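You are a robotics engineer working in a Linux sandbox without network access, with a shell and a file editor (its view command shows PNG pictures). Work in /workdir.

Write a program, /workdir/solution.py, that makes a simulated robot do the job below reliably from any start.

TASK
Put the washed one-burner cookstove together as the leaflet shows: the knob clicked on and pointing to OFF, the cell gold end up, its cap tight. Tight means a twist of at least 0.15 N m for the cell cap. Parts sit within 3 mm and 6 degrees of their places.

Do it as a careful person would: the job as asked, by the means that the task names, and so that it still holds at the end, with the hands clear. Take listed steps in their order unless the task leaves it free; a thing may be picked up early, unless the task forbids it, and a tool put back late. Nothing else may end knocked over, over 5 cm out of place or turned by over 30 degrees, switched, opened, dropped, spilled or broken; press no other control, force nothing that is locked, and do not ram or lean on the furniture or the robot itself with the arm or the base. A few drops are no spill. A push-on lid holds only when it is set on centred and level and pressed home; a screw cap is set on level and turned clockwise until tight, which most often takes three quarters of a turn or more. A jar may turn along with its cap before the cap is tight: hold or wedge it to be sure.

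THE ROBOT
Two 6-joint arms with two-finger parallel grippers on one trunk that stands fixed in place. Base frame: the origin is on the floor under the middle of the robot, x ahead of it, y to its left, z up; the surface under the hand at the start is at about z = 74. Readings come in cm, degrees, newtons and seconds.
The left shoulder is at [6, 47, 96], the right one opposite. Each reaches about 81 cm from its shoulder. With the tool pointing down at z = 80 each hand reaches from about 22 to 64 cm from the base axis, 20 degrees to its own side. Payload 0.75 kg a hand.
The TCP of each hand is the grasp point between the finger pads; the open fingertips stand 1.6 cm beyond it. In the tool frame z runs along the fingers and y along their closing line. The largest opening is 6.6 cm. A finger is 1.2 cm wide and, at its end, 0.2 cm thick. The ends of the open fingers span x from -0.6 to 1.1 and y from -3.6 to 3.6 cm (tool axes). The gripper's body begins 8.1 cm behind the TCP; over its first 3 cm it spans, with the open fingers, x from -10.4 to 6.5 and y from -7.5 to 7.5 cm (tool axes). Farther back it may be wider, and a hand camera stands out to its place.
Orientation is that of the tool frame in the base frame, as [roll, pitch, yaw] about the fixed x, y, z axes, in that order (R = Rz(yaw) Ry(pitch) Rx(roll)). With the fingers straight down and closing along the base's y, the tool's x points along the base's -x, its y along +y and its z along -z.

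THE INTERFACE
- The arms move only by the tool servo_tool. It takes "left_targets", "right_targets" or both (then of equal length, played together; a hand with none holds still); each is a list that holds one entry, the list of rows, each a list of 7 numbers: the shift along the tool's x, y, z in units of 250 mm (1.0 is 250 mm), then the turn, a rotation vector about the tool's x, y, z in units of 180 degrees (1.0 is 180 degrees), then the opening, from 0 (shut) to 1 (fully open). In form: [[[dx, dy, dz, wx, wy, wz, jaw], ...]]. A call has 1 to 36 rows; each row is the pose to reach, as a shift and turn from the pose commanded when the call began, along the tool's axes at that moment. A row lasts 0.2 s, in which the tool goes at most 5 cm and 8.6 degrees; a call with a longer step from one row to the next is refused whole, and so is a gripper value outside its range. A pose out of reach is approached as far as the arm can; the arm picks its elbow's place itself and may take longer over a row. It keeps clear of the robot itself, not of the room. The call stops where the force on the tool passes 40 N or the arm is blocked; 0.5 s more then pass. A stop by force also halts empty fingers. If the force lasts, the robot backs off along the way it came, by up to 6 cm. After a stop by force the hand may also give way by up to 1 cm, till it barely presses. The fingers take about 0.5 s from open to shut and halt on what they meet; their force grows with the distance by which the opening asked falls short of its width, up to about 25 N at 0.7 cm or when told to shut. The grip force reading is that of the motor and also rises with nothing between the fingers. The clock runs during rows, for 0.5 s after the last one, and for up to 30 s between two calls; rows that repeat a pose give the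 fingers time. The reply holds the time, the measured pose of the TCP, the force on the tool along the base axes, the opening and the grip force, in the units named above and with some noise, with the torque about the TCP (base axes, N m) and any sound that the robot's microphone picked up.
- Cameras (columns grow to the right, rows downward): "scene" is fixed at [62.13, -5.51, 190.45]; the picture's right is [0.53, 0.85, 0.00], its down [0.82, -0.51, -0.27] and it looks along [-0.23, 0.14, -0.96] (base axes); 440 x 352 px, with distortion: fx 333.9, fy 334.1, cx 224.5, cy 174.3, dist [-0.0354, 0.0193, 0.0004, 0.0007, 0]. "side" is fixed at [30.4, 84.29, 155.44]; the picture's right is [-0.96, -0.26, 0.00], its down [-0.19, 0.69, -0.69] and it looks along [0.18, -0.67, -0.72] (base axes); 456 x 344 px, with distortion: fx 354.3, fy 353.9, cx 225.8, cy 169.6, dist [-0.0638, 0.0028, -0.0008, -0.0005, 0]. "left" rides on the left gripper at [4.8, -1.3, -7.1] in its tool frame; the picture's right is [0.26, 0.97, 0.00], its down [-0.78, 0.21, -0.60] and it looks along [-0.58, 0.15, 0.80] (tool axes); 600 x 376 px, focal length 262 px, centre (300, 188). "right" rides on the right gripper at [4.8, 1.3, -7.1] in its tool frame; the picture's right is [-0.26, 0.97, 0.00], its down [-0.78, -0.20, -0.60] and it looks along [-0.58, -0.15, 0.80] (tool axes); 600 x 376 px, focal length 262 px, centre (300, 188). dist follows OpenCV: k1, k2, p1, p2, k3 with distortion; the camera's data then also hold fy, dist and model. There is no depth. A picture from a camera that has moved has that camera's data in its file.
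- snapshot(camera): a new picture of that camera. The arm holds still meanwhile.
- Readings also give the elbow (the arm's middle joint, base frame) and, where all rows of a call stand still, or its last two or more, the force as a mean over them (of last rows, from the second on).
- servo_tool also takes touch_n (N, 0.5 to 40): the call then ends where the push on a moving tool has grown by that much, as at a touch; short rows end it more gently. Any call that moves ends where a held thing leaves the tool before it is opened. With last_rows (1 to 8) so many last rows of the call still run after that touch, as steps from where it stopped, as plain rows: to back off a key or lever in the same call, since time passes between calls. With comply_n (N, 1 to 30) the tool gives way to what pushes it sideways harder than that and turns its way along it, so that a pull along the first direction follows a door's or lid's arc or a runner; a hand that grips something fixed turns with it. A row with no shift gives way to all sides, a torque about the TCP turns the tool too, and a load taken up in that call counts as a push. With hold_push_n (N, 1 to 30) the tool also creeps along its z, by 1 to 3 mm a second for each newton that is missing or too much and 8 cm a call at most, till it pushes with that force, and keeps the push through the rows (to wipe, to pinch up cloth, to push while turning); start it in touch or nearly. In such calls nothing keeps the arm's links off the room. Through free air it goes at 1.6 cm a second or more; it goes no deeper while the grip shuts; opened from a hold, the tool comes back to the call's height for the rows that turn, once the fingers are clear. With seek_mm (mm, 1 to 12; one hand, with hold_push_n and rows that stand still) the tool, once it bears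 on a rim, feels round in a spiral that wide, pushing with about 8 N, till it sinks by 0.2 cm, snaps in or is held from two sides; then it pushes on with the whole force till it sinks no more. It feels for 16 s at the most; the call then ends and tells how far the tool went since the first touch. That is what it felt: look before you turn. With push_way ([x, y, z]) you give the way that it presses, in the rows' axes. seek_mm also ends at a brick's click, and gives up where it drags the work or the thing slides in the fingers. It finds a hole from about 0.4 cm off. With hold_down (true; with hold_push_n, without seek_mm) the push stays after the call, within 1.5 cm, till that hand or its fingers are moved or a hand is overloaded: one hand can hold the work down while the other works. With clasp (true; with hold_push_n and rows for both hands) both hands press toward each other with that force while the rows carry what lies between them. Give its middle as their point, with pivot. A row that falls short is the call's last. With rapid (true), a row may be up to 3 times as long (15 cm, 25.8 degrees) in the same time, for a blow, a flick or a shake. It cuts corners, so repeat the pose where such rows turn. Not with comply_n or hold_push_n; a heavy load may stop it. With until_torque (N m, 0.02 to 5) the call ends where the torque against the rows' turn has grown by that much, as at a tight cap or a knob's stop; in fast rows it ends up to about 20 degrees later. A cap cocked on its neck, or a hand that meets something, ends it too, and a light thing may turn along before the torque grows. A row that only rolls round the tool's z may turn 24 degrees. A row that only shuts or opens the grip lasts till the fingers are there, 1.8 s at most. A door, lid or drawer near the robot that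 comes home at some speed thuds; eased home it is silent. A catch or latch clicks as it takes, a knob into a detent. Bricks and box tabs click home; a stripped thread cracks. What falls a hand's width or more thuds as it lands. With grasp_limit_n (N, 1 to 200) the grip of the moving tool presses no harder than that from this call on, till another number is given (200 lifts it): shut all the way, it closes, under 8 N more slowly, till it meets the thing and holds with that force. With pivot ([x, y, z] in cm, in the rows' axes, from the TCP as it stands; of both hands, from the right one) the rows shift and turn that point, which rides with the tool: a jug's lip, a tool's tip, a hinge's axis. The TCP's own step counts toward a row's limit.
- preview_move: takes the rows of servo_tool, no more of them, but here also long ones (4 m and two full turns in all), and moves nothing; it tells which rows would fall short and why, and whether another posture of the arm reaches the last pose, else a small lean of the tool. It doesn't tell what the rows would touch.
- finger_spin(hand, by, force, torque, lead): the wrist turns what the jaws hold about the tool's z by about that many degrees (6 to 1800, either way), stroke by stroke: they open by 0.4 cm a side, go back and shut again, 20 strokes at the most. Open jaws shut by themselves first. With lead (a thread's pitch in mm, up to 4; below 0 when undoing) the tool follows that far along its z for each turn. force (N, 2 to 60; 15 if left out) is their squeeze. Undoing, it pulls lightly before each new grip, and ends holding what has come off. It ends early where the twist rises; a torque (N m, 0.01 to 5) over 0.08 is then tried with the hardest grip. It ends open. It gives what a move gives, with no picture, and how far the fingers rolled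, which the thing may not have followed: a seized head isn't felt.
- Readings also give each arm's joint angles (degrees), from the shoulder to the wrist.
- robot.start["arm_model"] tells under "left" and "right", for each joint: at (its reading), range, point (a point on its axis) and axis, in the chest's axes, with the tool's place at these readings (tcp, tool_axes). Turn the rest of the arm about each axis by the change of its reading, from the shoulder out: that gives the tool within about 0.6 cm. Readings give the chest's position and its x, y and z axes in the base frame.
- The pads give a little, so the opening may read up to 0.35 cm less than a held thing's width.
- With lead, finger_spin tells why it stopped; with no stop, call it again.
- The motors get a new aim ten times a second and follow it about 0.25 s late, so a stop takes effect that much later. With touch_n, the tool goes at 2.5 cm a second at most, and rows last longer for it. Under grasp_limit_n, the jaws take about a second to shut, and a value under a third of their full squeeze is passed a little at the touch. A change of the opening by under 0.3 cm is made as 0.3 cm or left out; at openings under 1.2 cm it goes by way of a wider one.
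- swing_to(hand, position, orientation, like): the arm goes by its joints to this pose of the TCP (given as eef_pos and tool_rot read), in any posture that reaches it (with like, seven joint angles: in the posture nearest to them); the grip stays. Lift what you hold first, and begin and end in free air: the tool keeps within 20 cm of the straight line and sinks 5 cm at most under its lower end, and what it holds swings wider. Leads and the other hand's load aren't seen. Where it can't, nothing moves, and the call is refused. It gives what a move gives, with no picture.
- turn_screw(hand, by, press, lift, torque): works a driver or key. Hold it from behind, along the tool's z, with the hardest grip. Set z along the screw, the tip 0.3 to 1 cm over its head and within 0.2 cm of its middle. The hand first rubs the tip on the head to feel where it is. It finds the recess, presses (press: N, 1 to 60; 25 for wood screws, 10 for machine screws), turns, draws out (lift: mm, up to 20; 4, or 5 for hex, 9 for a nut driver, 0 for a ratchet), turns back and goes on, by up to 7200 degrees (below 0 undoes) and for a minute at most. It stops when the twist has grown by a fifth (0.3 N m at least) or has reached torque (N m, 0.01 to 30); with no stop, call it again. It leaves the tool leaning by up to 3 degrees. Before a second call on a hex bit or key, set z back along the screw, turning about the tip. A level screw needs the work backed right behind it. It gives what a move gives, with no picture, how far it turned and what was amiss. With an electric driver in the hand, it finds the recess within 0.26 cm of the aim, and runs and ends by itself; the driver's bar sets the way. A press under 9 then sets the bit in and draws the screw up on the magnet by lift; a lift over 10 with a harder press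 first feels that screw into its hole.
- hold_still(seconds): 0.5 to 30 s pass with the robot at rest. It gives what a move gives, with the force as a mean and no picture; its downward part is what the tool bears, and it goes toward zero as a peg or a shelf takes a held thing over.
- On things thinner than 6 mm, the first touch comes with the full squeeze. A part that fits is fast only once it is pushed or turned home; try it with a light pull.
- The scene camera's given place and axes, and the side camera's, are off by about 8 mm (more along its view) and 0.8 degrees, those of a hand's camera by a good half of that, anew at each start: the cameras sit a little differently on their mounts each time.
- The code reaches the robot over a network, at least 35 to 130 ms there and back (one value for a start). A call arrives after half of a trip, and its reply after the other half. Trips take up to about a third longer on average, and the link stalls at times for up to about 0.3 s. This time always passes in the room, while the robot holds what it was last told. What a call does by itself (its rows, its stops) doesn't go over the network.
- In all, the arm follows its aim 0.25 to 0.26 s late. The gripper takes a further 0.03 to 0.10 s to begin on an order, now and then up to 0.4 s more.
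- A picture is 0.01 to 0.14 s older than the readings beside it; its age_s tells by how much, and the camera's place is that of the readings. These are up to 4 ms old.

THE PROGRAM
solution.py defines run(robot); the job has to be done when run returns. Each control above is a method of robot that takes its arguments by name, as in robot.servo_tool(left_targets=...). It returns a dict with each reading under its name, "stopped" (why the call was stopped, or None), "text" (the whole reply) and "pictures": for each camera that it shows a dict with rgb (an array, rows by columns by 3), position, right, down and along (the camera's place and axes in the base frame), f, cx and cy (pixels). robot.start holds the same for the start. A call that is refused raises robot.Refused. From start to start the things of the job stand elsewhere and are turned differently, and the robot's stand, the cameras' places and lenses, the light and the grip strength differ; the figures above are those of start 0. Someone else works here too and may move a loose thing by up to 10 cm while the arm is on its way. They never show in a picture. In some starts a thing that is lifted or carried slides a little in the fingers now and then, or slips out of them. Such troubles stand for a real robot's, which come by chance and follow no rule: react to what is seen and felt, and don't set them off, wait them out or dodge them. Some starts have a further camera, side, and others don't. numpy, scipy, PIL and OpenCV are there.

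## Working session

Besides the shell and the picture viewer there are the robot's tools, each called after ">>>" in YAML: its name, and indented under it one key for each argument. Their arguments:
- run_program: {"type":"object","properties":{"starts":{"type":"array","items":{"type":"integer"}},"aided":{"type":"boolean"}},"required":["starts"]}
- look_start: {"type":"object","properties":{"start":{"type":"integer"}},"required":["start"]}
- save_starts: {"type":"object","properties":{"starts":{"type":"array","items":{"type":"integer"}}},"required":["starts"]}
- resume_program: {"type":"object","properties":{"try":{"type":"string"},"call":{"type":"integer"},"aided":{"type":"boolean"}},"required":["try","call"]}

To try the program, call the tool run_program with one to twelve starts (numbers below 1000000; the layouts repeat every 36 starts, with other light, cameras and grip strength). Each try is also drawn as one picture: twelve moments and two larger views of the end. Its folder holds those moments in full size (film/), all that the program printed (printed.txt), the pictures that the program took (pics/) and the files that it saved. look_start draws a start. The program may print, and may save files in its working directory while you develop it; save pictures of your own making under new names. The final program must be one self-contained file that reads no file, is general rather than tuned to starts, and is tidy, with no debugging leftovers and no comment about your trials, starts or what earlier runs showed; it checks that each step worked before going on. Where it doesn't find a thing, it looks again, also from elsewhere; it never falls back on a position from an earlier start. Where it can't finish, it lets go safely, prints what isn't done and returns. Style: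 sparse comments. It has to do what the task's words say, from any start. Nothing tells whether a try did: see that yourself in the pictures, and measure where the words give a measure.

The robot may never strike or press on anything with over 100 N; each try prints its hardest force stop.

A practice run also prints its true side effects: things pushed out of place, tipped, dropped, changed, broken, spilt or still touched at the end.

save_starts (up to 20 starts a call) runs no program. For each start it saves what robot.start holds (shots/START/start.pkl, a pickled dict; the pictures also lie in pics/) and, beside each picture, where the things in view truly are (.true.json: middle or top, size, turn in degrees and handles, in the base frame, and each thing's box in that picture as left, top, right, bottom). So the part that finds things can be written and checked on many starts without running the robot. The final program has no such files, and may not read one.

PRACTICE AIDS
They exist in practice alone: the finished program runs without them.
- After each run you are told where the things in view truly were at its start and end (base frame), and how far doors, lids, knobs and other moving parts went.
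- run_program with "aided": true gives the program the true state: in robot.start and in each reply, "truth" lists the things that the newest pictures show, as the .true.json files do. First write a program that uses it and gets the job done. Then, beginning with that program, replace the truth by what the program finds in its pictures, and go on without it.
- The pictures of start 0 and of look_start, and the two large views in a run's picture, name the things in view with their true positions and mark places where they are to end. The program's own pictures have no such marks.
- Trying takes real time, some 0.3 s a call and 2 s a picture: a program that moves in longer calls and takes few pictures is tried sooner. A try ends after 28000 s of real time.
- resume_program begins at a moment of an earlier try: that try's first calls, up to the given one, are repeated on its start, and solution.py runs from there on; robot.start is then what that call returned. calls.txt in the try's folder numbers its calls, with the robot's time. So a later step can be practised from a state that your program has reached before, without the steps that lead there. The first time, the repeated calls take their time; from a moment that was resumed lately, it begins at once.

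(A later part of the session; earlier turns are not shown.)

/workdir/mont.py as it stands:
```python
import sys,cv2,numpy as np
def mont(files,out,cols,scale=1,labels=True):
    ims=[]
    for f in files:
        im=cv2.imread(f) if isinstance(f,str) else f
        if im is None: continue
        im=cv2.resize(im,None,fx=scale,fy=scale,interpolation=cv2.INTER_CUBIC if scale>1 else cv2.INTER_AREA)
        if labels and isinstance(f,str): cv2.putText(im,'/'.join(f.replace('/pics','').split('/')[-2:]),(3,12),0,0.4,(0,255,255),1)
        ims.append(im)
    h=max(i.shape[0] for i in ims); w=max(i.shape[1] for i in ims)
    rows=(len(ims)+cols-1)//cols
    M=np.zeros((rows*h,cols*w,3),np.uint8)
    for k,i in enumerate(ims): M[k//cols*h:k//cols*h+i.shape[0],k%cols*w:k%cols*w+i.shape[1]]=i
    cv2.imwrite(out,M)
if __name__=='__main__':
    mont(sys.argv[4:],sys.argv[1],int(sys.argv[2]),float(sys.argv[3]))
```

View /workdir/v/a.png

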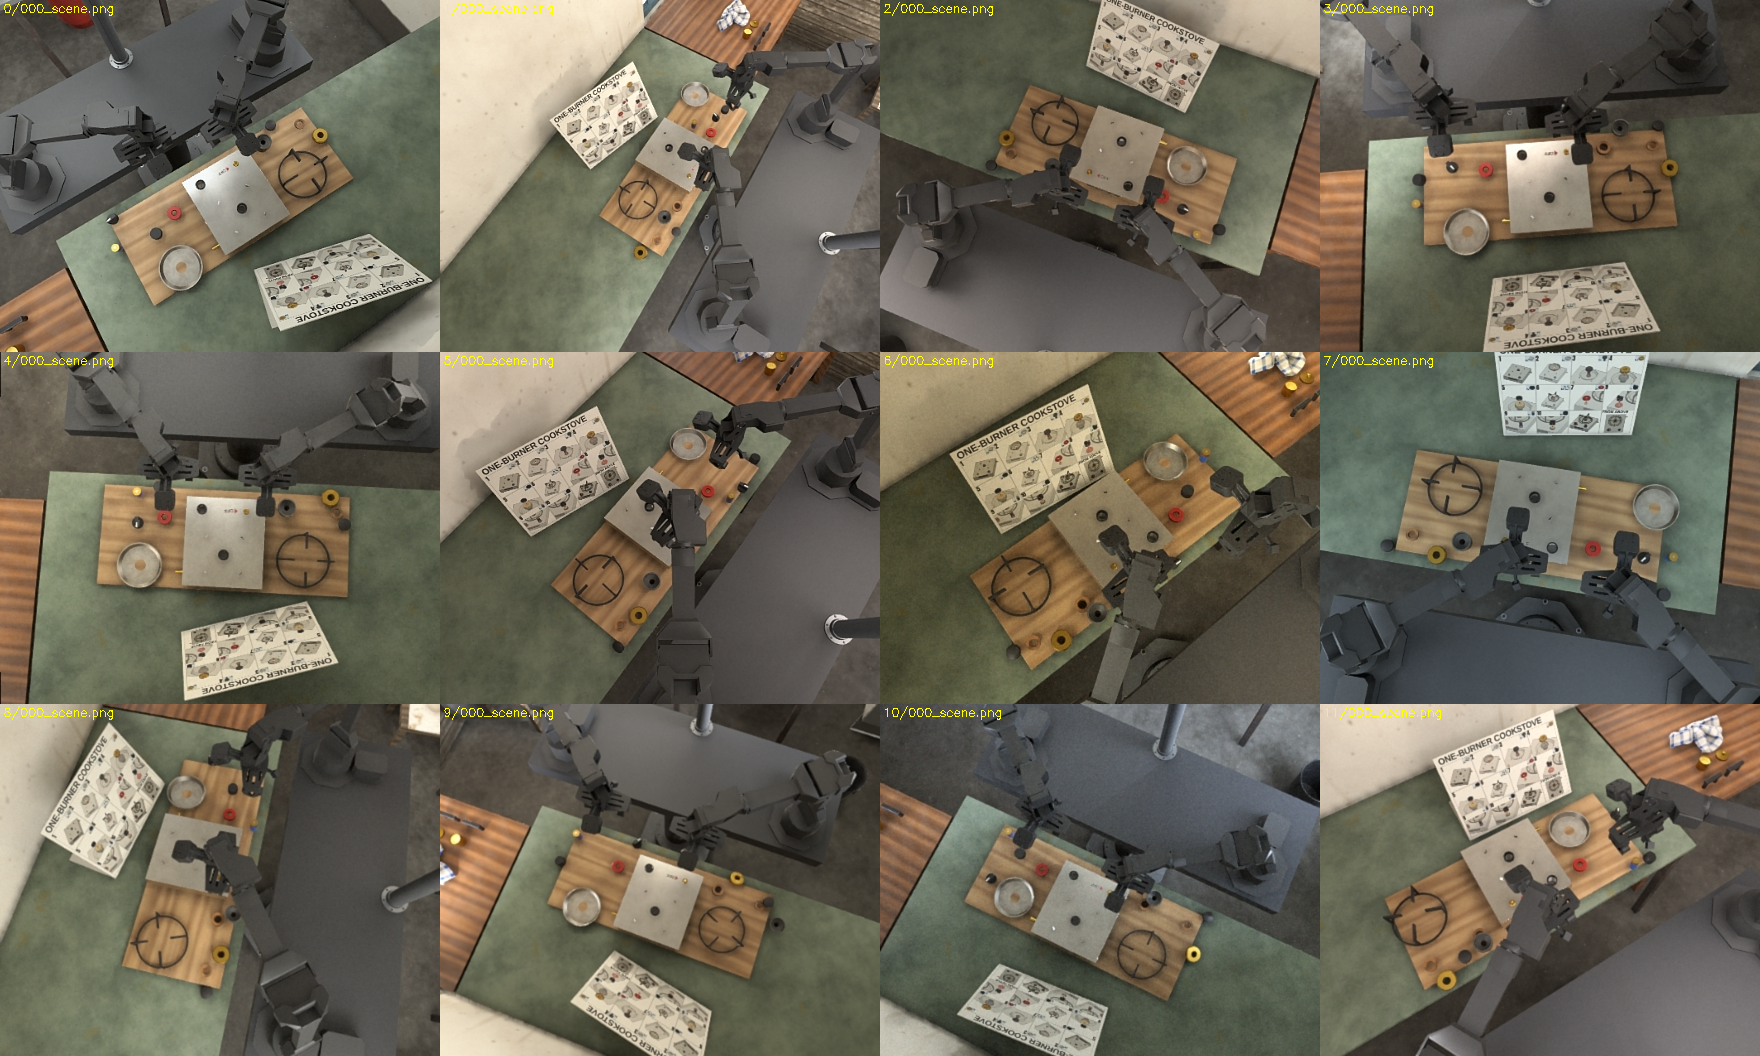

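```bash
cd /workdir && cat > lib0.py <<'E'
import numpy as np, cv2, pickle
from scipy.spatial.transform import Rotation as Rot
DOWN=np.diag([-1.,1.,-1.])
def rz(a): return Rot.from_euler('z',a,degrees=True).as_matrix()
def ry(a): return Rot.from_euler('y',a,degrees=True).as_matrix()
def rx(a): return Rot.from_euler('x',a,degrees=True).as_matrix()
class Arm:
    def __init__(s,robot,side):
        s.robot=robot; s.side=side; s.take(robot.start); s.cp=s.p.copy(); s.cR=s.R.copy(); s.jaw=1.0
    def take(s,r):
        s.r=r; s.p=np.array(r[s.side+'_eef_pos']); s.R=Rot.from_euler('xyz',r[s.side+'_tool_rot'],degrees=True).as_matrix()
        s.w=r[s.side+'_gripper_width']; s.F=np.array(r[s.side+'_wrist_force'])
    def rows(s,p,R,jaw,step=4.,ang=8.,hold=0):
        d=s.cR.T@(np.array(p)-s.cp); w=Rot.from_matrix(s.cR.T@R).as_rotvec(degrees=True)
        n=int(max(1,np.ceil(np.linalg.norm(d)/step),np.ceil(np.linalg.norm(w)/ang)))
        rows=[[*(d*k/n/25),*(w*k/n/180),jaw] for k in range(1,n+1)]
        return [[float(x) for x in r] for r in rows+[rows[-1]]*hold]
    def go(s,p=None,R=None,jaw=None,step=4.,ang=8.,hold=0,**kw):
        p=s.cp if p is None else np.array(p,float); R=s.cR if R is None else R; jaw=s.jaw if jaw is None else jaw
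        r=s.robot.servo_tool(**{s.side+'_targets':[s.rows(p,R,jaw,step,ang,hold)]},**kw)
        s.take(r); s.cp=p.copy(); s.cR=R.copy(); s.jaw=jaw
        print(s.side,'cmd',np.round(p,2),'err',np.round(s.p-p,2),np.round(Rot.from_matrix(s.R@R.T).as_rotvec(degrees=True),2),'F',s.F,'w',s.w,r['stopped'],'t',r['t'],r[s.side+'_joint angles'])
        return r
E
cat > t1.py <<'E'
def run(robot):
    L=Arm(robot,'left'); Rr=Arm(robot,'right')
    print([a for a in dir(robot) if not a.startswith('_')])
    print(robot.start.get('truth'))
    r=Rr.go([35,-25,104],DOWN); print(r['text']); print(r.keys(), r['pictures'].keys())
    for p,R in [([55,12,104],DOWN),([60,10,98],ry(-15)@DOWN),([64,5,95],ry(-30)@DOWN),([64,12,95],ry(-30)@DOWN),([64,20,95],ry(-30)@DOWN),([68,20,98],ry(-45)@DOWN),([68,12,98],ry(-45)@DOWN),([68,5,98],ry(-45)@DOWN),([45,7,100],DOWN),([40,7,100],DOWN),([35,7,100],DOWN)]:
        L.go(p,R)
        r=robot.snapshot(camera='left')
    print(r['text']); print(r.keys()); print(r.get('truth'))
E
cat lib0.py t1.py > solution.py
```

```text
(no output)
```

>>> run_program:
  starts: [0]
  aided: true

```text
start 0: the program ran to its end; ended at 15 s after 23 calls; force stops 0; side effects: none; picture: runs/004_start0/film.png
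truly, at the start (base frame, cm): drip dish middle [55.5, -19.2, 76.0], turned 172.0 degrees; mixing tube middle [34.0, 27.5, 78.1], turned -90.0 degrees; brass burner ring middle [42.0, 47.7, 76.2], turned 82.0 degrees; burner top middle [29.0, 34.5, 76.1], turned 128.0 degrees; pan support middle [50.5, 34.0, 78.7], turned -90.0 degrees; knob collar middle [38.5, -12.0, 76.3], turned -90.0 degrees; igniter cell middle [38.7, -34.4, 76.5], turned 164.0 degrees; burner knob middle [28.9, -31.4, 76.6], turned -80.0 degrees; cell cap middle [41.4, -20.8, 76.4], turned 68.0 degrees; one-burner stove body middle [46.2, 6.8, 79.9], turned -90.0 degrees; burner parts board middle [45.0, 8.0, 75.7], turned -90.0 degrees
truly, at the end (base frame, cm): drip dish middle [55.5, -19.2, 76.0], turned 172.0 degrees; mixing tube middle [34.0, 27.5, 78.1], turned -90.0 degrees; brass burner ring middle [42.0, 47.7, 76.2], turned 82.0 degrees; burner top middle [29.0, 34.5, 76.1], turned 128.0 degrees; pan support middle [50.5, 34.0, 78.7], turned -90.0 degrees; knob collar middle [38.5, -12.0, 76.3], turned -90.0 degrees; igniter cell middle [38.7, -34.4, 76.5], turned 164.0 degrees; burner knob middle [28.9, -31.4, 76.6], turned -80.0 degrees; cell cap middle [41.4, -20.8, 76.4], turned 68.0 degrees; one-burner stove body middle [46.2, 6.8, 79.9], turned -90.0 degrees; burner parts board middle [45.0, 8.0, 75.7], turned -90.0 degrees
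one t 7.8 [33.7, 29.4, 0.0, 76.3, -20.2, 52.4, 42.9]
left cmd [68. 20. 98.] err [-7.98  0.44 -1.66] [0.44 2.1  0.12] F [ 8.8 -6.6 -0.4] w 6.6 None t 8.8 [33.4, 28.8, 0.0, 77.6, -34.9, 41.6, 53.2]
left cmd [68. 12. 98.] err [-8.19  0.8   0.15] [ 0.   0.2 -0.3] F [-10.4   8.8  -1.6] w 6.6 None t 9.9 [40.7, 36.6, 0.0, 61.5, -36.0, 50.9, 55.7]
left cmd [68.  5. 98.] err [-8.03  0.86 -0.05] [-0.   0.2  0. ] F [-11.9  12.6  -3.2] w 6.6 None t 11.1 [45.9, 52.3, 0.0, 32.8, -34.0, 64.5, 52.3]
left cmd [ 45.   7. 100.] err [-7.52  0.51 -1.24] [ 1.2  0.2 -0. ] F [  9.2 -10.9   1.4] w 6.6 None t 13.0 [51.6, 31.8, 0.0, 57.6, -0.5, 91.7, 51.6]
left cmd [ 40.   7. 100.] err [-7.72  0.86 -0.94] [ 1.4   0.7  -0.11] F [  7.3 -10.5   2.7] w 6.6 None t 14.1 [56.2, 24.2, 0.0, 69.4, -0.2, 88.0, 56.1]
left cmd [ 35.   7. 100.] err [-7.56  0.72 -0.9 ] [ 1.4   0.5  -0.11] F [  5.8 -10.2   2.5] w 6.6 None t 15.2 [61.5, 19.1, 0.0, 77.3, -0.2, 85.1, 61.4]
taken
dict_keys(['stopped', 'text', 'taken', 'truth', 'pictures'])
[{'name': 'drip dish', 'centre': [55.5, -19.2, 76.0], 'size': [14.5, 14.5, 1.7], 'yaw': 172.0, 'tilt': 0, 'foot_top_z': [75.2, 76.9]}, {'name': 'mixing tube', 'centre': [34.0, 27.5, 78.1], 'size': [5.8, 5.8, 5.8], 'yaw': -90.0, 'tilt': 0, 'foot_top_z': [75.2, 81.0]}, {'name': 'brass burner ring', 'centre': [42.0, 47.7, 76.2], 'size': [5.8, 5.8, 2.0], 'yaw': 82.0, 'tilt': 0, 'foot_top_z': [75.2, 77.1]}, {'name': 'burner top', 'centre': [29.0, 34.5, 76.1], 'size': [4.0, 4.0, 1.9], 'yaw': 128.0, 'tilt': 0, 'foot_top_z': [75.2, 77.1]}, {'name': 'pan support', 'centre': [50.5, 34.0, 78.7], 'size': [17.7, 17.7, 7.0], 'yaw': -90.0, 'tilt': 0, 'foot_top_z': [75.2, 82.2]}, {'name': 'knob collar', 'centre': [38.5, -12.0, 76.3], 'size': [4.8, 4.8, 0.9], 'yaw': -90.0, 'tilt': 0, 'foot_top_z':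 [75.9, 76.8]}, {'name': 'igniter cell', 'centre': [38.7, -34.4, 76.5], 'size': [2.6, 2.6, 5.0], 'yaw': 164.0, 'tilt': 0, 'foot_top_z': [74.0, 79.0]}, {'name': 'burner knob', 'centre': [28.9, -31.4, 76.6], 'size': [3.8, 3.8, 2.8], 'yaw': -80.0, 'tilt': 0, 'foot_top_z': [75.2, 78.0]}, {'name': 'cell cap', 'centre': [41.4, -20.8, 76.4], 'size': [4.1, 4.1, 2.4], 'yaw': 68.0, 'tilt': 0, 'foot_top_z': [75.2, 77.5]}, {'name': 'one-burner stove body', 'centre': [46.2, 6.8, 79.9], 'size': [27.5, 28.0, 9.4], 'yaw': -90.0, 'tilt': 0, 'foot_top_z': [75.2, 84.6]}, {'name': 'burner parts board', 'centre': [45.0, 8.0, 75.7], 'size': [82.0, 33.0, 3.4], 'yaw': -90.0, 'tilt': 0, 'foot_top_z': [74.0, 77.4]}]
```

```bash
cd /workdir; cut -c1-400 runs/004_start0/printed.txt; ls runs/004_start0 runs/004_start0/pics; cat runs/004_start0/calls.txt | cut -c1-200 | head; python3 mont.py v/a.png 3 1 $(ls runs/004_start0/pics/*left.png)
```

```text
['Refused', 'start']
[{'name': 'drip dish', 'centre': [55.5, -19.2, 76.0], 'size': [14.5, 14.5, 1.7], 'yaw': 172.0, 'tilt': 0, 'foot_top_z': [75.2, 76.9]}, {'name': 'mixing tube', 'centre': [34.0, 27.5, 78.1], 'size': [5.8, 5.8, 5.8], 'yaw': -90.0, 'tilt': 0, 'foot_top_z': [75.2, 81.0]}, {'name': 'brass burner ring', 'centre': [42.0, 47.7, 76.2], 'size': [5.8, 5.8, 2.0], 'yaw': 82.0, 'tilt': 0, 'foot_top_z': [75.2, 77
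right cmd [ 35. -25. 104.] err [ 0.09  0.23 -0.58] [-0.4  0.8  0.1] F [8.8 5.4 2.6] w 6.6 None t 1.6 [37.3, 2.0, 0.0, 92.6, 0.2, 86.3, 37.1]
t: 1.6
left_eef_pos: [32.79, 13.48, 103.94]
left_tool_rot: [179.4, -0.5, -180.0]
left_wrist_force: [-0.7, 0.8, 0.0]
left_moment: [-0.03, -0.07, 0.01]
left_gripper_width: 6.6
left_gripper_force: 0.0
left_joint angles: [51.4, 14.3, 0.0, 75.1, 0.0, 91.4, 51.3]
left_elbow: [14.19, 36.7, 123.6]
right_eef_pos: [35.09, -24.77, 103.42]
right_tool_rot: [-179.6, -0.8, -179.9]
right_wrist_force: [8.8, 5.4, 2.6]
right_moment: [-0.12, 0.17, -0.01]
right_gripper_width: 6.6
right_gripper_force: 0.0
right_joint angles: [37.3, 2.0, 0.0, 92.6, 0.2, 86.3, 37.1]
right_elbow: [11.6, -42.82, 125.79]
right joints allow a turn about the tool's z of: [130.0, -210.0]
chest position: [0.0, 0.0, 96.01]
chest axes: [[1.0, 0.0, 0.0], [0.0, 1.0, 0.0], [0.0, 0.0, 1.0]]
dict_keys(['stopped', 'text', 't', 'left_eef_pos', 'left_tool_rot', 'left_wrist_force', 'left_moment', 'left_gripper_width', 'left_gripper_force', 'left_joint angles', 'left_elbow', 'right_eef_pos', 'right_tool_rot', 'right_wrist_force', 'right_moment', 'right_gripper_width', 'right_gripper_force', 'right_joint angles', 'right_elbow', "right joints allow a turn about the tool's z of", 'chest posit
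left cmd [ 55.  12. 104.] err [-8.12  0.5   0.28] [ 0.   0.1 -0.1] F [-6.3  5.  -3.9] w 6.6 None t 3.0 [40.1, 48.4, 0.0, 16.3, 0.1, 115.4, 40.1]
left cmd [60. 10. 98.] err [-7.82  0.52 -1.47] [0.87 1.9  0.12] F [ 14.7 -12.7   2.8] w 6.6 None t 4.3 [41.5, 46.2, 0.0, 37.0, -9.3, 87.6, 41.1]
left cmd [64.  5. 95.] err [-7.96  0.74  0.2 ] [ 0.26  0.6  -0.05] F [-12.5  13.4  -2.5] w 6.6 None t 5.5 [45.8, 55.2, 0.0, 26.4, -21.2, 78.0, 46.3]
left cmd [64. 12. 95.] err [-7.88  0.48 -1.77] [0.97 1.8  0.24] F [ 12.6 -11.7   1.1] w 6.6 None t 6.7 [40.6, 40.1, 0.0, 58.1, -21.3, 62.0, 47.3]
left cmd [64. 20. 95.] err [-7.94  0.19 -1.44] [0.79 1.7  0.24] F [10.5 -7.9 -0.1] w 6.6 None t 7.8 [33.7, 29.4, 0.0, 76.3, -20.2, 52.4, 42.9]
left cmd [68. 20. 98.] err [-7.98  0.44 -1.66] [0.44 2.1  0.12] F [ 8.8 -6.6 -0.4] w 6.6 None t 8.8 [33.4, 28.8, 0.0, 77.6, -34.9, 41.6, 53.2]
left cmd [68. 12. 98.] err [-8.19  0.8   0.15] [ 0.   0.2 -0.3] F [-10.4   8.8  -1.6] w 6.6 None t 9.9 [40.7, 36.6, 0.0, 61.5, -36.0, 50.9, 55.7]
left cmd [68.  5. 98.] err [-8.03  0.86 -0.05] [-0.   0.2  0. ] F [-11.9  12.6  -3.2] w 6.6 None t 11.1 [45.9, 52.3, 0.0, 32.8, -34.0, 64.5, 52.3]
left cmd [ 45.   7. 100.] err [-7.52  0.51 -1.24] [ 1.2  0.2 -0. ] F [  9.2 -10.9   1.4] w 6.6 None t 13.0 [51.6, 31.8, 0.0, 57.6, -0.5, 91.7, 51.6]
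left cmd [ 40.   7. 100.] err [-7.72  0.86 -0.94] [ 1.4   0.7  -0.11] F [  7.3 -10.5   2.7] w 6.6 None t 14.1 [56.2, 24.2, 0.0, 69.4, -0.2, 88.0, 56.1]
left cmd [ 35.   7. 100.] err [-7.56  0.72 -0.9 ] [ 1.4   0.5  -0.11] F [  5.8 -10.2   2.5] w 6.6 None t 15.2 [61.5, 19.1, 0.0, 77.3, -0.2, 85.1, 61.4]
taken
dict_keys(['stopped', 'text', 'taken', 'truth', 'pictures'])
[{'name': 'drip dish', 'centre': [55.5, -19.2, 76.0], 'size': [14.5, 14.5, 1.7], 'yaw': 172.0, 'tilt': 0, 'foot_top_z': [75.2, 76.9]}, {'name': 'mixing tube', 'centre': [34.0, 27.5, 78.1], 'size': [5.8, 5.8, 5.8], 'yaw': -90.0, 'tilt': 0, 'foot_top_z': [75.2, 81.0]}, {'name': 'brass burner ring', 'centre': [42.0, 47.7, 76.2], 'size': [5.8, 5.8, 2.0], 'yaw': 82.0, 'tilt': 0, 'foot_top_z': [75.2, 77
runs/004_start0:
calls.txt
film
film.png
pics
printed.txt
solution.py

runs/004_start0/pics:
000_left.json
000_left.png
000_right.json
000_right.png
000_scene.json
000_scene.png
000_side.json
000_side.png
003_left.json
003_left.png
005_left.json
005_left.png
008_left.json
008_left.png
010_left.json
010_left.png
012_left.json
012_left.png
014_left.json
014_left.png
016_left.json
016_left.png
019_left.json
019_left.png
021_left.json
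021_left.png
023_left.json
023_left.png
025_left.json
025_left.png
1 1.6 s servo_tool
2 3.0 s servo_tool
3 3.1 s snapshot
4 4.3 s servo_tool
5 4.4 s snapshot
6 5.5 s servo_tool
7 5.6 s snapshot
8 6.7 s servo_tool
9 6.8 s snapshot
10 7.8 s servo_tool
```

View /workdir/v/a.png

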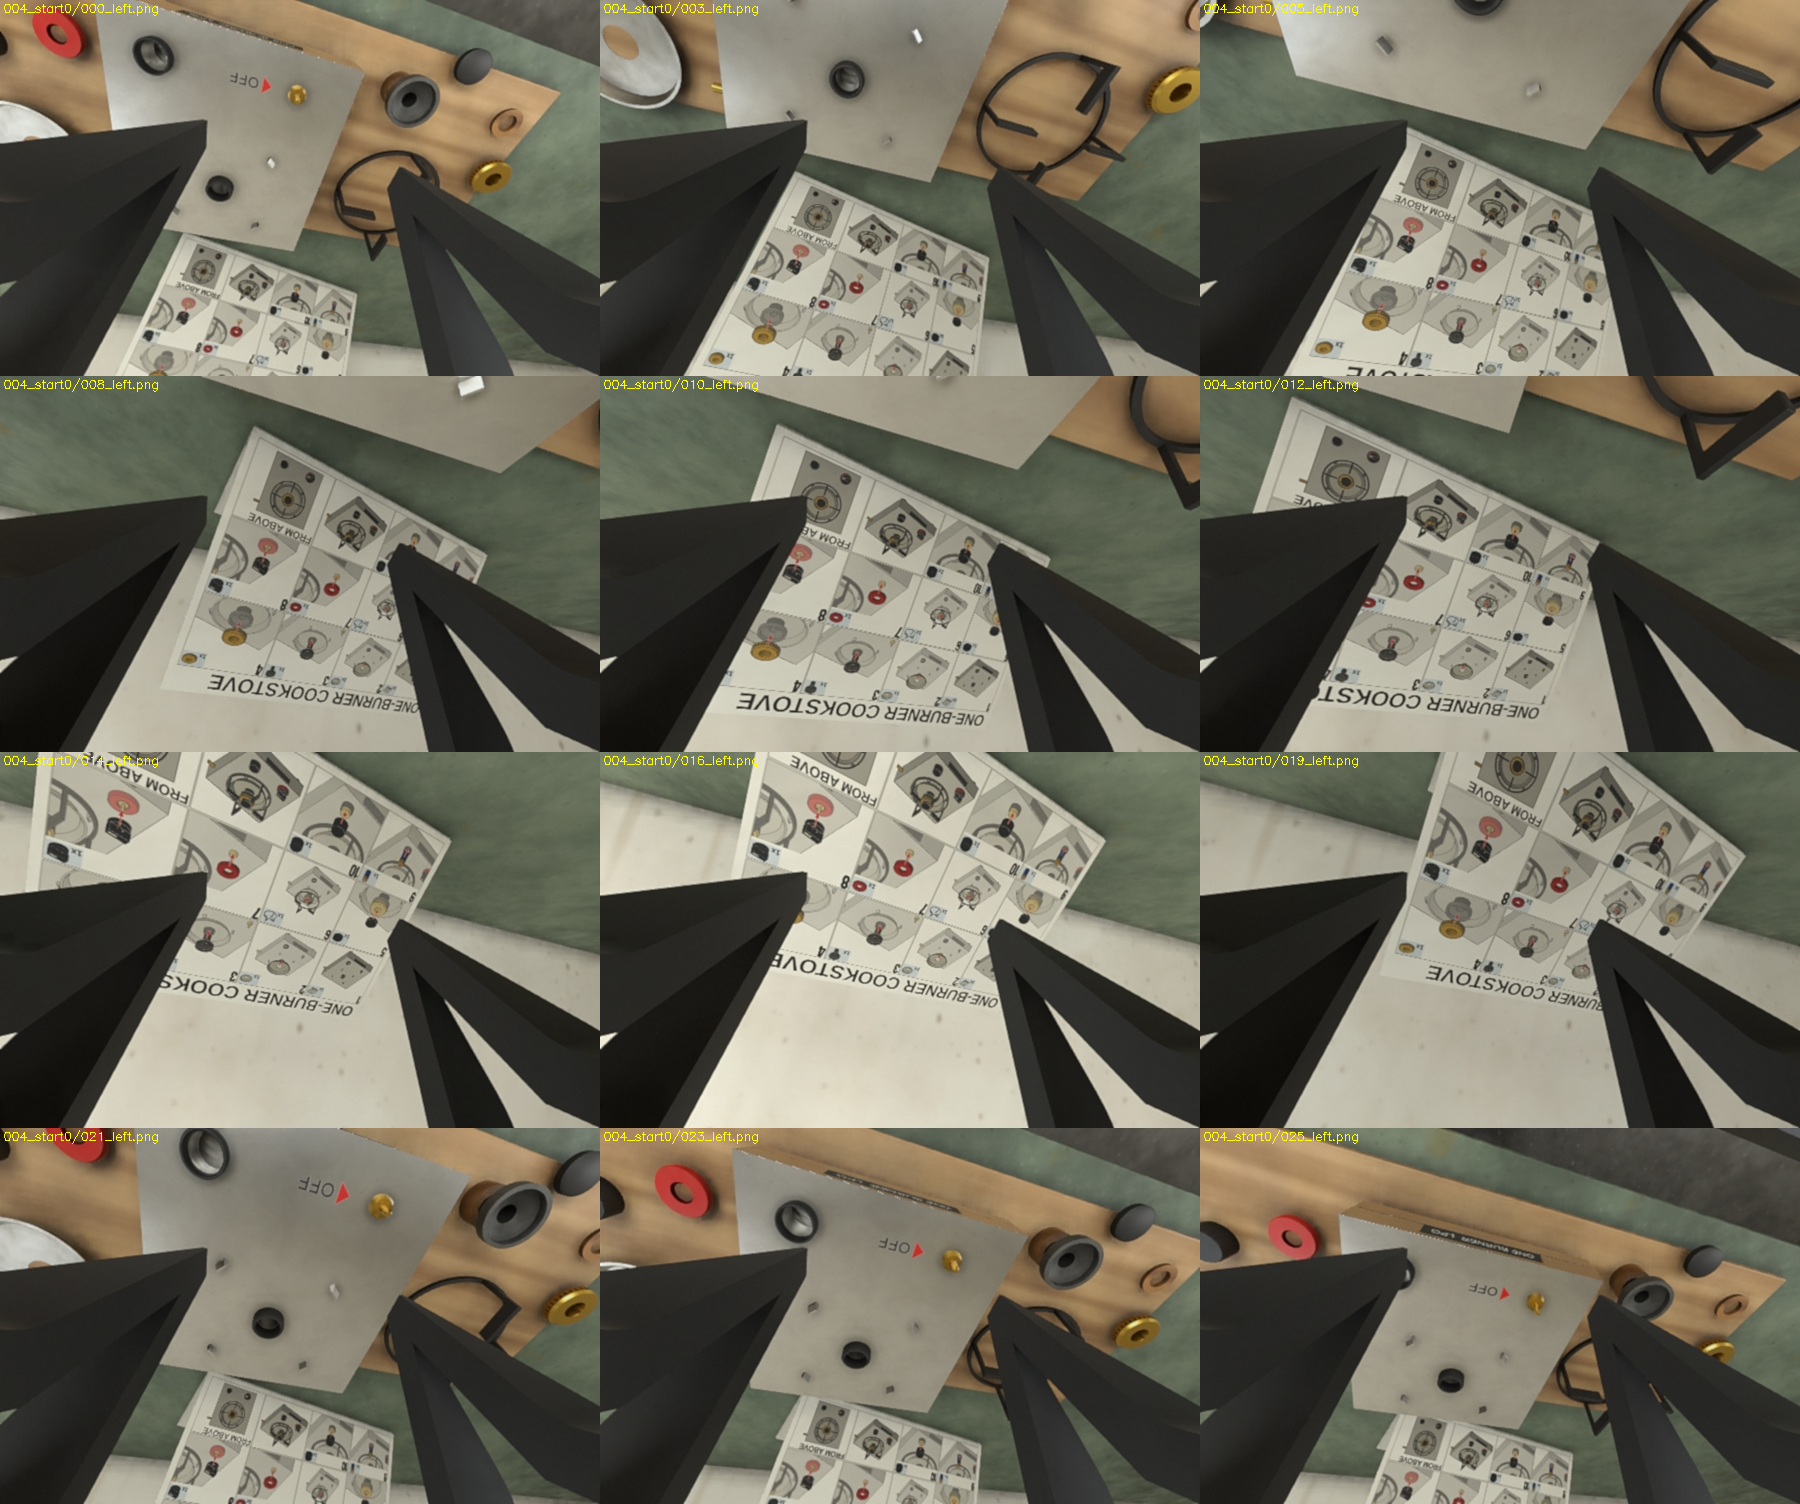

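View /workdir/runs/004_start0/film.png

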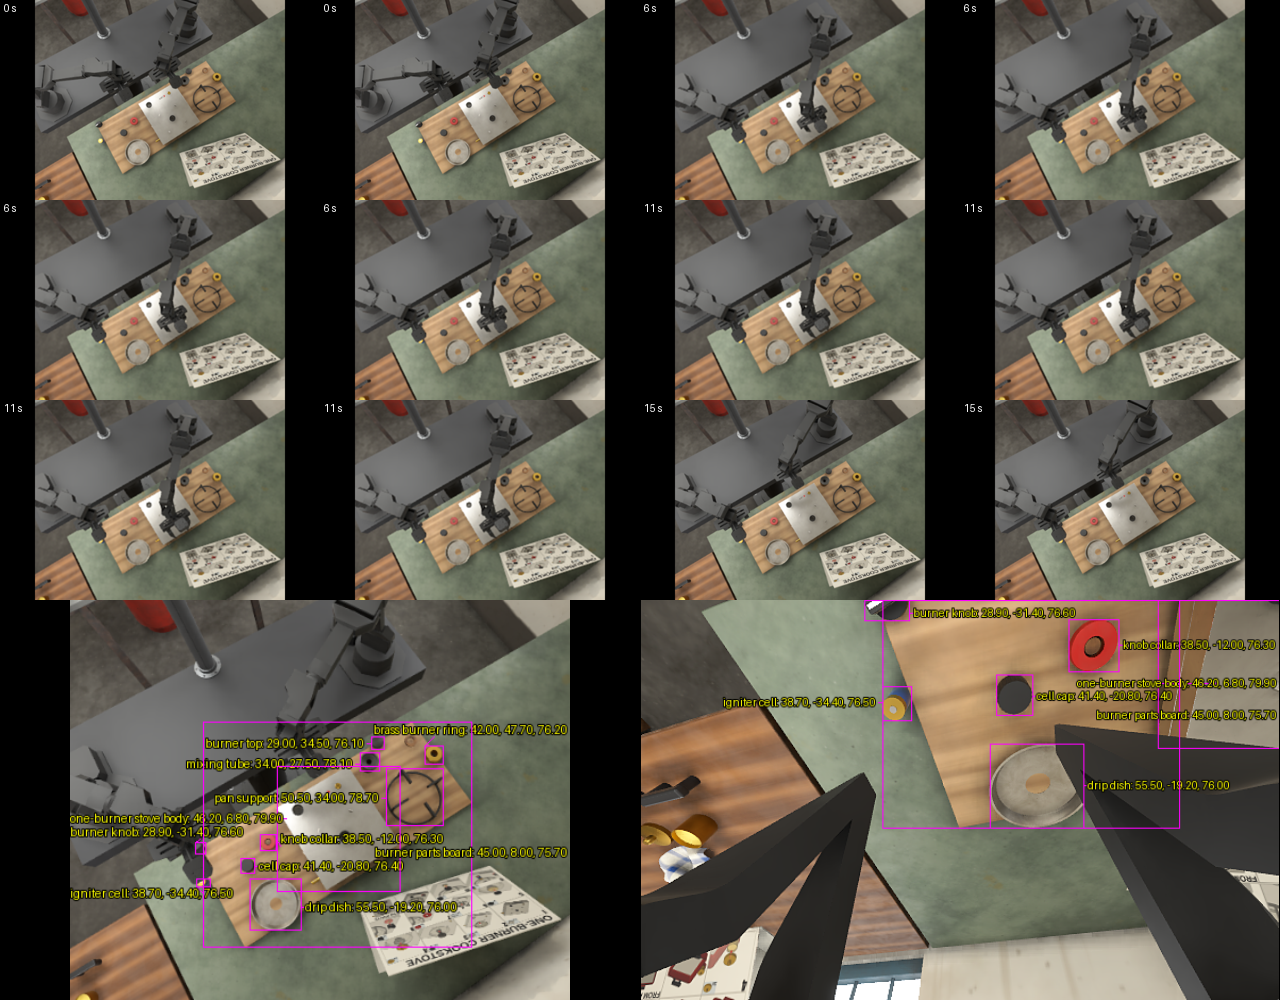

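```bash
cd /workdir && cat > kin.py <<'E'
import numpy as np,pickle
from scipy.spatial.transform import Rotation as Rot
for s in [0,1,2,6,20,37]:
    d=pickle.load(open(f'shots/{s}/start.pkl','rb'))
    for side in ['left','right']:
        m=d['arm_model'][side]; P=np.array(m['point'])
        u=P[3]-P[1]; f=P[5]-P[3]; t=np.array(m['tcp'])-P[5]
        el=lambda v: np.degrees(np.arctan2(np.hypot(v[0],v[1]),v[2]))
        print(s,side,P[1],d['chest position'],np.round([np.linalg.norm(u),np.linalg.norm(f),np.linalg.norm(t)],2),np.round([el(u)-m['at'][1],el(f)-m['at'][1]-m['at'][3]],2),m['at'], list(d['pictures']),[(p['rgb'].shape,p['f']) for p in d['pictures'].values()])
for s in range(40):
    d=pickle.load(open(f'shots/{s}/start.pkl','rb'))
    p=d['pictures']['scene']; print(s,p['position'],p['along'],p['f'],p['rgb'].shape,'side' in d['pictures'] and d['pictures']['side']['position'],d['pictures']['left']['f'],d['chest position'],d['left_eef_pos'],d['right_eef_pos'])
E
python3 kin.py
```

```text
0 left [ 6. 47.  0.] [0.0, 0.0, 96.01] [30.59 30.   19.97] [11.22  0.02] [51.37, 14.31, 0.0, 75.08, -0.01, 91.45, 51.31] ['scene', 'right', 'left', 'side'] [((352, 440, 3), 333.9), ((376, 600, 3), 262.2), ((376, 600, 3), 262.2), ((344, 456, 3), 354.3)]
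0 right [  6. -47.   0.] [0.0, 0.0, 96.01] [30.59 30.   19.97] [ 1.123e+01 -1.000e-02] [60.79, 20.02, 0.0, 59.44, 0.0, 101.51, 60.74] ['scene', 'right', 'left', 'side'] [((352, 440, 3), 333.9), ((376, 600, 3), 262.2), ((376, 600, 3), 262.2), ((344, 456, 3), 354.3)]
1 left [ 6. 47.  0.] [-0.01, -0.0, 96.01] [30.58 29.99 19.97] [11.23  0.  ] [53.33, 24.33, 0.0, 59.64, -0.03, 96.94, 53.28] ['scene', 'right', 'left', 'side'] [((352, 440, 3), 257.6), ((376, 600, 3), 262.2), ((376, 600, 3), 262.2), ((344, 456, 3), 361.0)]
1 right [  6. -47.   0.] [-0.01, -0.0, 96.01] [30.58 30.   19.97] [ 1.122e+01 -1.000e-02] [35.66, 9.47, 0.0, 81.76, -0.05, 89.65, 35.58] ['scene', 'right', 'left', 'side'] [((352, 440, 3), 257.6), ((376, 600, 3), 262.2), ((376, 600, 3), 262.2), ((344, 456, 3), 361.0)]
2 left [ 6. 47.  0.] [-0.0, -0.0, 96.0] [30.58 30.   19.98] [ 1.123e+01 -1.000e-02] [59.83, 11.67, 0.0, 70.43, 0.01, 98.65, 59.77] ['scene', 'right', 'left', 'side'] [((352, 440, 3), 416.0), ((376, 600, 3), 262.2), ((376, 600, 3), 262.2), ((344, 456, 3), 319.0)]
2 right [  6. -47.   0.] [-0.0, -0.0, 96.0] [30.58 30.   19.97] [ 1.123e+01 -1.000e-02] [59.67, 9.56, 0.0, 72.36, 0.05, 99.01, 59.61] ['scene', 'right', 'left', 'side'] [((352, 440, 3), 416.0), ((376, 600, 3), 262.2), ((376, 600, 3), 262.2), ((344, 456, 3), 319.0)]
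6 left [ 6. 47.  0.] [-0.03, -0.02, 96.02] [30.59 30.   19.97] [11.22  0.  ] [56.4, 42.5, 0.0, 30.36, 0.0, 108.02, 56.33] ['scene', 'right', 'left', 'side'] [((352, 440, 3), 374.0), ((376, 600, 3), 262.2), ((376, 600, 3), 262.2), ((344, 456, 3), 439.9)]
6 right [  6. -47.   0.] [-0.03, -0.02, 96.02] [30.59 30.   19.97] [1.122e+01 1.000e-02] [49.39, 2.38, 0.0, 75.78, -0.09, 102.58, 49.28] ['scene', 'right', 'left', 'side'] [((352, 440, 3), 374.0), ((376, 600, 3), 262.2), ((376, 600, 3), 262.2), ((344, 456, 3), 439.9)]
20 left [ 6. 47.  0.] [-0.0, 0.0, 96.0] [30.59 30.   19.97] [1.123e+01 1.000e-02] [50.17, 8.06, 0.0, 72.78, 0.1, 100.03, 50.06] ['scene', 'right', 'left', 'side'] [((352, 440, 3), 264.3), ((376, 600, 3), 262.2), ((376, 600, 3), 262.2), ((344, 456, 3), 329.1)]
20 right [  6. -47.   0.] [-0.0, 0.0, 96.0] [30.58 30.   19.97] [11.23 -0.  ] [51.16, 12.9, 0.0, 79.78, -0.02, 88.13, 51.18] ['scene', 'right', 'left', 'side'] [((352, 440, 3), 264.3), ((376, 600, 3), 262.2), ((376, 600, 3), 262.2), ((344, 456, 3), 329.1)]
37 left [ 6. 47.  0.] [-0.0, 0.02, 95.99] [30.58 30.   19.98] [11.23 -0.02] [60.98, 21.04, 0.0, 60.87, 0.0, 98.97, 60.9] ['scene', 'right', 'left', 'side'] [((352, 440, 3), 333.5), ((376, 600, 3), 262.2), ((376, 600, 3), 262.2), ((344, 456, 3), 365.7)]
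37 right [  6. -47.   0.] [-0.0, 0.02, 95.99] [30.59 30.   19.97] [1.122e+01 1.000e-02] [41.25, 9.91, 0.0, 82.3, -0.03, 88.64, 41.09] ['scene', 'right', 'left', 'side'] [((352, 440, 3), 333.5), ((376, 600, 3), 262.2), ((376, 600, 3), 262.2), ((344, 456, 3), 365.7)]
0 [ 62.13  -5.51 190.45] [-0.2253  0.1404 -0.9641] 333.9 (352, 440, 3) [ 30.4   84.29 155.44] 262.2 [0.0, 0.0, 96.01] [32.8, 13.49, 103.94] [27.96, -7.69, 107.67]
1 [ 32.1   38.82 187.51] [ 0.1558 -0.2465 -0.9565] 257.6 (352, 440, 3) [  7.16 -50.08 171.  ] 262.2 [-0.01, -0.0, 96.01] [34.27, 9.07, 104.07] [38.92, -23.41, 104.0]
2 [ 11.41  -7.38 219.72] [ 0.2164  0.0819 -0.9729] 416.0 (352, 440, 3) [ 43.29  77.98 152.38] 262.2 [-0.0, -0.0, 96.0] [26.79, 11.24, 108.33] [26.3, -12.27, 108.85]
3 [ 65.7   -5.21 187.  ] [-0.2209  0.0159 -0.9752] 345.5 (352, 440, 3) [-24.82 -77.19 229.72] 262.2 [0.0, -0.01, 96.0] [35.11, 4.69, 99.91] [33.33, -25.33, 105.3]
4 [ 61.26  -5.38 224.33] [-0.1254 -0.0062 -0.9921] 452.0 (352, 440, 3) [ 48.99 -81.53 150.49] 262.2 [0.01, 0.02, 95.99] [35.19, 3.97, 99.96] [35.69, -21.78, 105.46]
5 [ 21.45  33.24 184.05] [ 0.1945 -0.2532 -0.9476] 319.3 (352, 440, 3) [ 49.66  82.24 148.51] 262.2 [0.0, -0.0, 96.0] [33.7, 10.98, 105.23] [37.41, -18.58, 100.18]
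6 [ 25.85  18.11 184.24] [ 0.2748 -0.2151 -0.9371] 374.0 (352, 440, 3) [-12.05  74.6  232.62] 262.2 [-0.03, -0.02, 96.02] [35.34, 2.84, 102.97] [29.7, -19.45, 111.92]
7 [ 31.39   1.21 191.48] [ 0.1401  0.0248 -0.9898] 371.5 (352, 440, 3) [-21.32  71.69 189.92] 262.2 [-0.01, 0.01, 96.01] [34.41, 8.26, 100.06] [32.49, -14.1, 105.52]
8 [ 28.5   34.8  181.43] [ 0.0655 -0.3044 -0.9503] 318.8 (352, 440, 3) [ 66.69 -78.83 140.63] 262.2 [-0.0, 0.02, 96.0] [33.93, 10.14, 104.09] [31.06, -17.07, 105.75]
9 [ 61.39  14.88 188.8 ] [-0.1597 -0.057  -0.9855] 295.8 (352, 440, 3) [ 41.83  87.99 148.3 ] 262.2 [-0.02, -0.01, 95.99] [32.94, 13.14, 103.96] [32.36, -14.34, 103.85]
10 [ 54.56  12.29 227.53] [-0.1571 -0.0748 -0.9847] 422.6 (352, 440, 3) [ -4.48 -63.46 202.74] 262.2 [0.01, 0.0, 95.99] [34.09, 9.63, 104.64] [29.95, -18.93, 112.73]
11 [ 10.31  19.37 182.45] [ 0.3498 -0.2099 -0.913 ] 348.4 (352, 440, 3) [ 23.95  79.26 147.85] 262.2 [0.01, 0.0, 96.0] [27.78, 8.51, 107.03] [36.12, -21.12, 105.61]
12 [ 17.44  23.   191.06] [ 0.173  -0.2188 -0.9603] 322.4 (352, 440, 3) [ 82.02 -56.69 165.61] 262.2 [0.01, -0.0, 95.99] [33.17, 12.44, 100.08] [40.35, -21.4, 100.1]
13 [ 25.66  14.42 182.52] [ 0.1449 -0.2144 -0.9659] 315.6 (352, 440, 3) [-19.73  70.62 228.  ] 262.2 [0.0, 0.0, 96.0] [35.36, 2.76, 99.88] [35.41, -33.57, 108.63]
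14 [ 19.4   22.41 185.53] [ 0.1415 -0.2282 -0.9633] 275.6 (352, 440, 3) [ 83.68 -36.49 170.14] 262.2 [0.01, -0.01, 96.0] [34.26, 8.97, 100.09] [34.33, -23.96, 109.16]
15 [ 32.19  30.67 188.72] [ 0.0798 -0.25   -0.965 ] 324.8 (352, 440, 3) [  1.34 111.64 161.64] 262.2 [0.0, -0.01, 95.99] [26.61, 11.68, 109.15] [30.06, -18.8, 112.76]
16 [ 29.91  -0.36 192.16] [ 0.1646  0.0293 -0.9859] 392.1 (352, 440, 3) [-19.81  63.4  195.94] 262.2 [0.0, 0.0, 96.0] [32.38, 14.43, 104.4] [33.07, -12.8, 104.31]
17 [ 32.94 -26.04 183.94] [ 0.2241  0.1845 -0.957 ] 249.1 (352, 440, 3) [ 52.61  57.53 170.37] 262.2 [0.0, -0.01, 96.0] [28.1, 7.23, 104.7] [31.19, -16.84, 107.65]
18 [ -5.22 -13.53 212.59] [ 0.3765  0.1552 -0.9133] 452.0 (352, 440, 3) [  13.08 -133.96  186.04] 262.2 [-0.0, 0.01, 96.01] [33.33, 12.03, 100.04] [26.76, -11.26, 107.35]
19 [ 57.03   7.04 188.85] [-0.16    0.0129 -0.987 ] 409.8 (352, 440, 3) [ 40.53  77.39 163.88] 262.2 [-0.0, -0.01, 95.99] [29.82, 19.19, 109.43] [34.39, -8.47, 99.97]
20 [ 41.69  30.79 192.5 ] [ 0.1059 -0.1127 -0.988 ] 264.3 (352, 440, 3) [ 54.58  90.8  158.32] 262.2 [-0.0, 0.0, 96.0] [31.24, 16.71, 109.65] [32.47, -14.15, 102.54]
21 [  8.79   5.56 184.42] [ 0.2378 -0.0767 -0.9683] 328.1 (352, 440, 3) [-28.04 -38.82 149.26] 262.2 [0.0, -0.01, 95.99] [34.51, 7.98, 103.81] [36.98, -24.62, 104.03]
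22 [ 68.37  30.84 187.2 ] [-0.2999 -0.2229 -0.9276] 384.6 (352, 440, 3) [ -53.08 -143.29  233.41] 262.2 [0.0, 0.0, 95.99] [31.51, 16.15, 108.67] [32.4, -14.27, 100.06]
23 [  1.8   10.36 188.82] [ 0.2805 -0.0959 -0.9551] 379.3 (352, 440, 3) [ 11.57  68.92 165.55] 262.2 [-0.02, 0.01, 95.98] [34.22, 9.24, 104.07] [28.57, -20.92, 111.79]
24 [ 50.86  11.45 190.1 ] [-0.2065 -0.1714 -0.9633] 322.0 (352, 440, 3) [-40.95 104.54 206.53] 262.2 [0.0, -0.0, 96.0] [35.17, 4.11, 100.03] [30.28, -18.43, 107.23]
25 [ 23.46 -14.79 190.82] [ 0.134   0.1156 -0.9842] 291.3 (352, 440, 3) [-26.31 -82.57 172.9 ] 262.2 [0.0, 0.02, 96.02] [28.16, 7.06, 106.95] [25.99, -12.88, 107.27]
26 [ 21.05  24.09 186.81] [ 0.2228 -0.1345 -0.9656] 409.2 (352, 440, 3) [ 25.03  78.24 156.35] 262.2 [-0.0, 0.0, 95.98] [30.52, 18.09, 111.18] [35.02, -5.21, 102.15]
27 [ 63.71  25.7  182.4 ] [-0.2199 -0.1426 -0.965 ] 387.0 (352, 440, 3) [ 17.87  66.87 162.18] 262.2 [-0.0, -0.01, 96.01] [27.47, 9.45, 108.13] [27.71, -8.53, 105.18]
28 [ 52.47  24.93 191.03] [-0.1306 -0.2398 -0.962 ] 300.0 (352, 440, 3) [ 24.98 -48.67 174.82] 262.2 [0.0, 0.02, 95.99] [37.89, 17.73, 100.04] [33.34, -11.79, 100.03]
29 [ 53.22   7.99 188.97] [-0.1161  0.0028 -0.9932] 370.1 (352, 440, 3) [-34.23  83.35 224.71] 262.2 [-0.01, -0.01, 95.98] [33.14, 12.49, 100.13] [32.22, -14.71, 103.55]
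30 [ 56.16  14.46 188.93] [-0.1652 -0.1686 -0.9717] 350.1 (352, 440, 3) [ 35.41 -54.84 170.97] 262.2 [-0.01, 0.02, 96.0] [28.06, 7.39, 107.68] [30.66, -17.83, 109.07]
31 [ 25.53  -3.72 187.52] [ 0.1032  0.0995 -0.9897] 300.7 (352, 440, 3) [ 33.59  57.68 172.1 ] 262.2 [-0.0, 0.01, 95.98] [26.27, 12.29, 108.91] [30.89, -17.43, 110.29]
32 [ 52.99  -5.37 189.98] [-0.129  -0.0334 -0.9911] 284.4 (352, 440, 3) [   5.15 -108.17  160.98] 262.2 [-0.01, 0.01, 96.0] [28.47, 5.9, 107.34] [34.19, -24.11, 107.58]
33 [  9.26  18.28 216.93] [ 0.3134 -0.0242 -0.9493] 452.0 (352, 440, 3) [-26.76 -98.42 195.13] 262.2 [-0.0, 0.0, 96.01] [28.78, 20.73, 110.96] [34.48, -7.86, 100.06]
34 [ 21.63  13.49 186.81] [ 0.3016 -0.1256 -0.9451] 399.4 (352, 440, 3) [-11.01 -53.71 199.44] 262.2 [-0.01, -0.0, 96.0] [33.5, 11.42, 100.08] [26.1, -12.73, 109.29]
35 [ 61.55   7.57 186.14] [-0.2583 -0.0389 -0.9653] 349.6 (352, 440, 3) [ -2.52  81.87 189.76] 262.2 [0.02, 0.0, 96.0] [27.84, 8.27, 105.91] [31.74, -15.74, 104.28]
36 [ 64.96   9.53 191.07] [-0.1937 -0.0322 -0.9805] 316.5 (352, 440, 3) [ 31.39  80.2  160.45] 262.2 [0.01, 0.01, 95.99] [27.09, 10.49, 106.39] [33.53, -11.41, 99.98]
37 [ 72.57  10.07 193.14] [-0.1924 -0.0174 -0.9812] 333.5 (352, 440, 3) [ 55.94  84.97 152.22] 262.2 [-0.0, 0.02, 95.99] [28.2, 7.03, 106.11] [36.63, -20.15, 103.39]
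38 [ 36.6   31.47 184.73] [ 0.0464 -0.1907 -0.9806] 308.3 (352, 440, 3) [ 10.11 146.8  177.49] 262.2 [0.0, 0.01, 96.0] [33.95, 10.19, 102.66] [31.27, -16.63, 110.12]
39 [ 68.2    6.28 186.07] [-0.2572 -0.0798 -0.9631] 343.3 (352, 440, 3) [  5.42  45.88 165.89] 262.2 [0.01, 0.0, 96.0] [28.43, 5.9, 107.7] [30.32, -18.43, 108.99]
```

```bash
cd /workdir && cat > geo.py <<'E'
import numpy as np, json, cv2
from scipy.spatial.transform import Rotation as Rot
def load(f):
    c=json.load(open(f.replace('.png','.json'))); c={k:(np.array(v) if isinstance(v,list) else v) for k,v in c.items()}
    c['rgb']=cv2.imread(f)[:,:,::-1].copy(); return c
def KD(c): return np.array([[c['f'],0,c['cx']],[0,c.get('fy',c['f']),c['cy']],[0,0,1.]]),np.array(c.get('dist',np.zeros(5)),float)
def Rc(c): return np.stack([c['right'],c['down'],c['along']],1)
def ray(c,uv):
    K,D=KD(c); n=cv2.undistortPoints(np.array(uv,float).reshape(-1,1,2),K,D).reshape(-1,2)
    d=np.c_[n,np.ones(len(n))]@Rc(c).T; return d/np.linalg.norm(d,axis=1)[:,None]
def onz(c,uv,z):
    d=ray(c,uv); return c['position']+d*((z-c['position'][2])/d[:,2])[:,None]
def proj(c,P):
    K,D=KD(c); Q=(np.array(P,float).reshape(-1,3)-c['position'])@Rc(c)
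    return cv2.projectPoints(Q,np.zeros(3),np.zeros(3),K,D)[0].reshape(-1,2)
def tri(obs):
    A=np.zeros((3,3)); b=np.zeros(3)
    for c,uv in obs:
        d=ray(c,uv)[0]; M=np.eye(3)-np.outer(d,d); A+=M; b+=M@c['position']
    return np.linalg.solve(A,b)
E
python3 -c "
from geo import *
a=load('shots/0/pics/000_scene.png'); b=load('shots/0/pics/000_side.png')
print(onz(a,[(255,270),(370,235)],74))
print(tri([(a,(280,330)),(b,(134,64))]),tri([(a,(432,280)),(b,(14,140))]))
print(onz(a,[(241,208),(201,184),(235,163),(182,180),(243,147),(290,216),(229,255)],82))
"
```

```text
[[68.63110243  2.5065011  74.        ]
 [80.07546055 42.70037449 74.        ]]
[ 82.63481639  -1.87971254 101.08017285] [ 93.89185453  38.12019609 101.68559472]
[[49.36727919  8.81545503 82.        ]
 [35.48346438  1.83726336 82.        ]
 [35.29415187 15.42104167 82.        ]
 [30.92476399 -2.86993089 82.        ]
 [31.87899811 20.85705824 82.        ]
 [60.04677566 20.95476106 82.        ]
 [59.99840275 -2.51216898 82.        ]]
```

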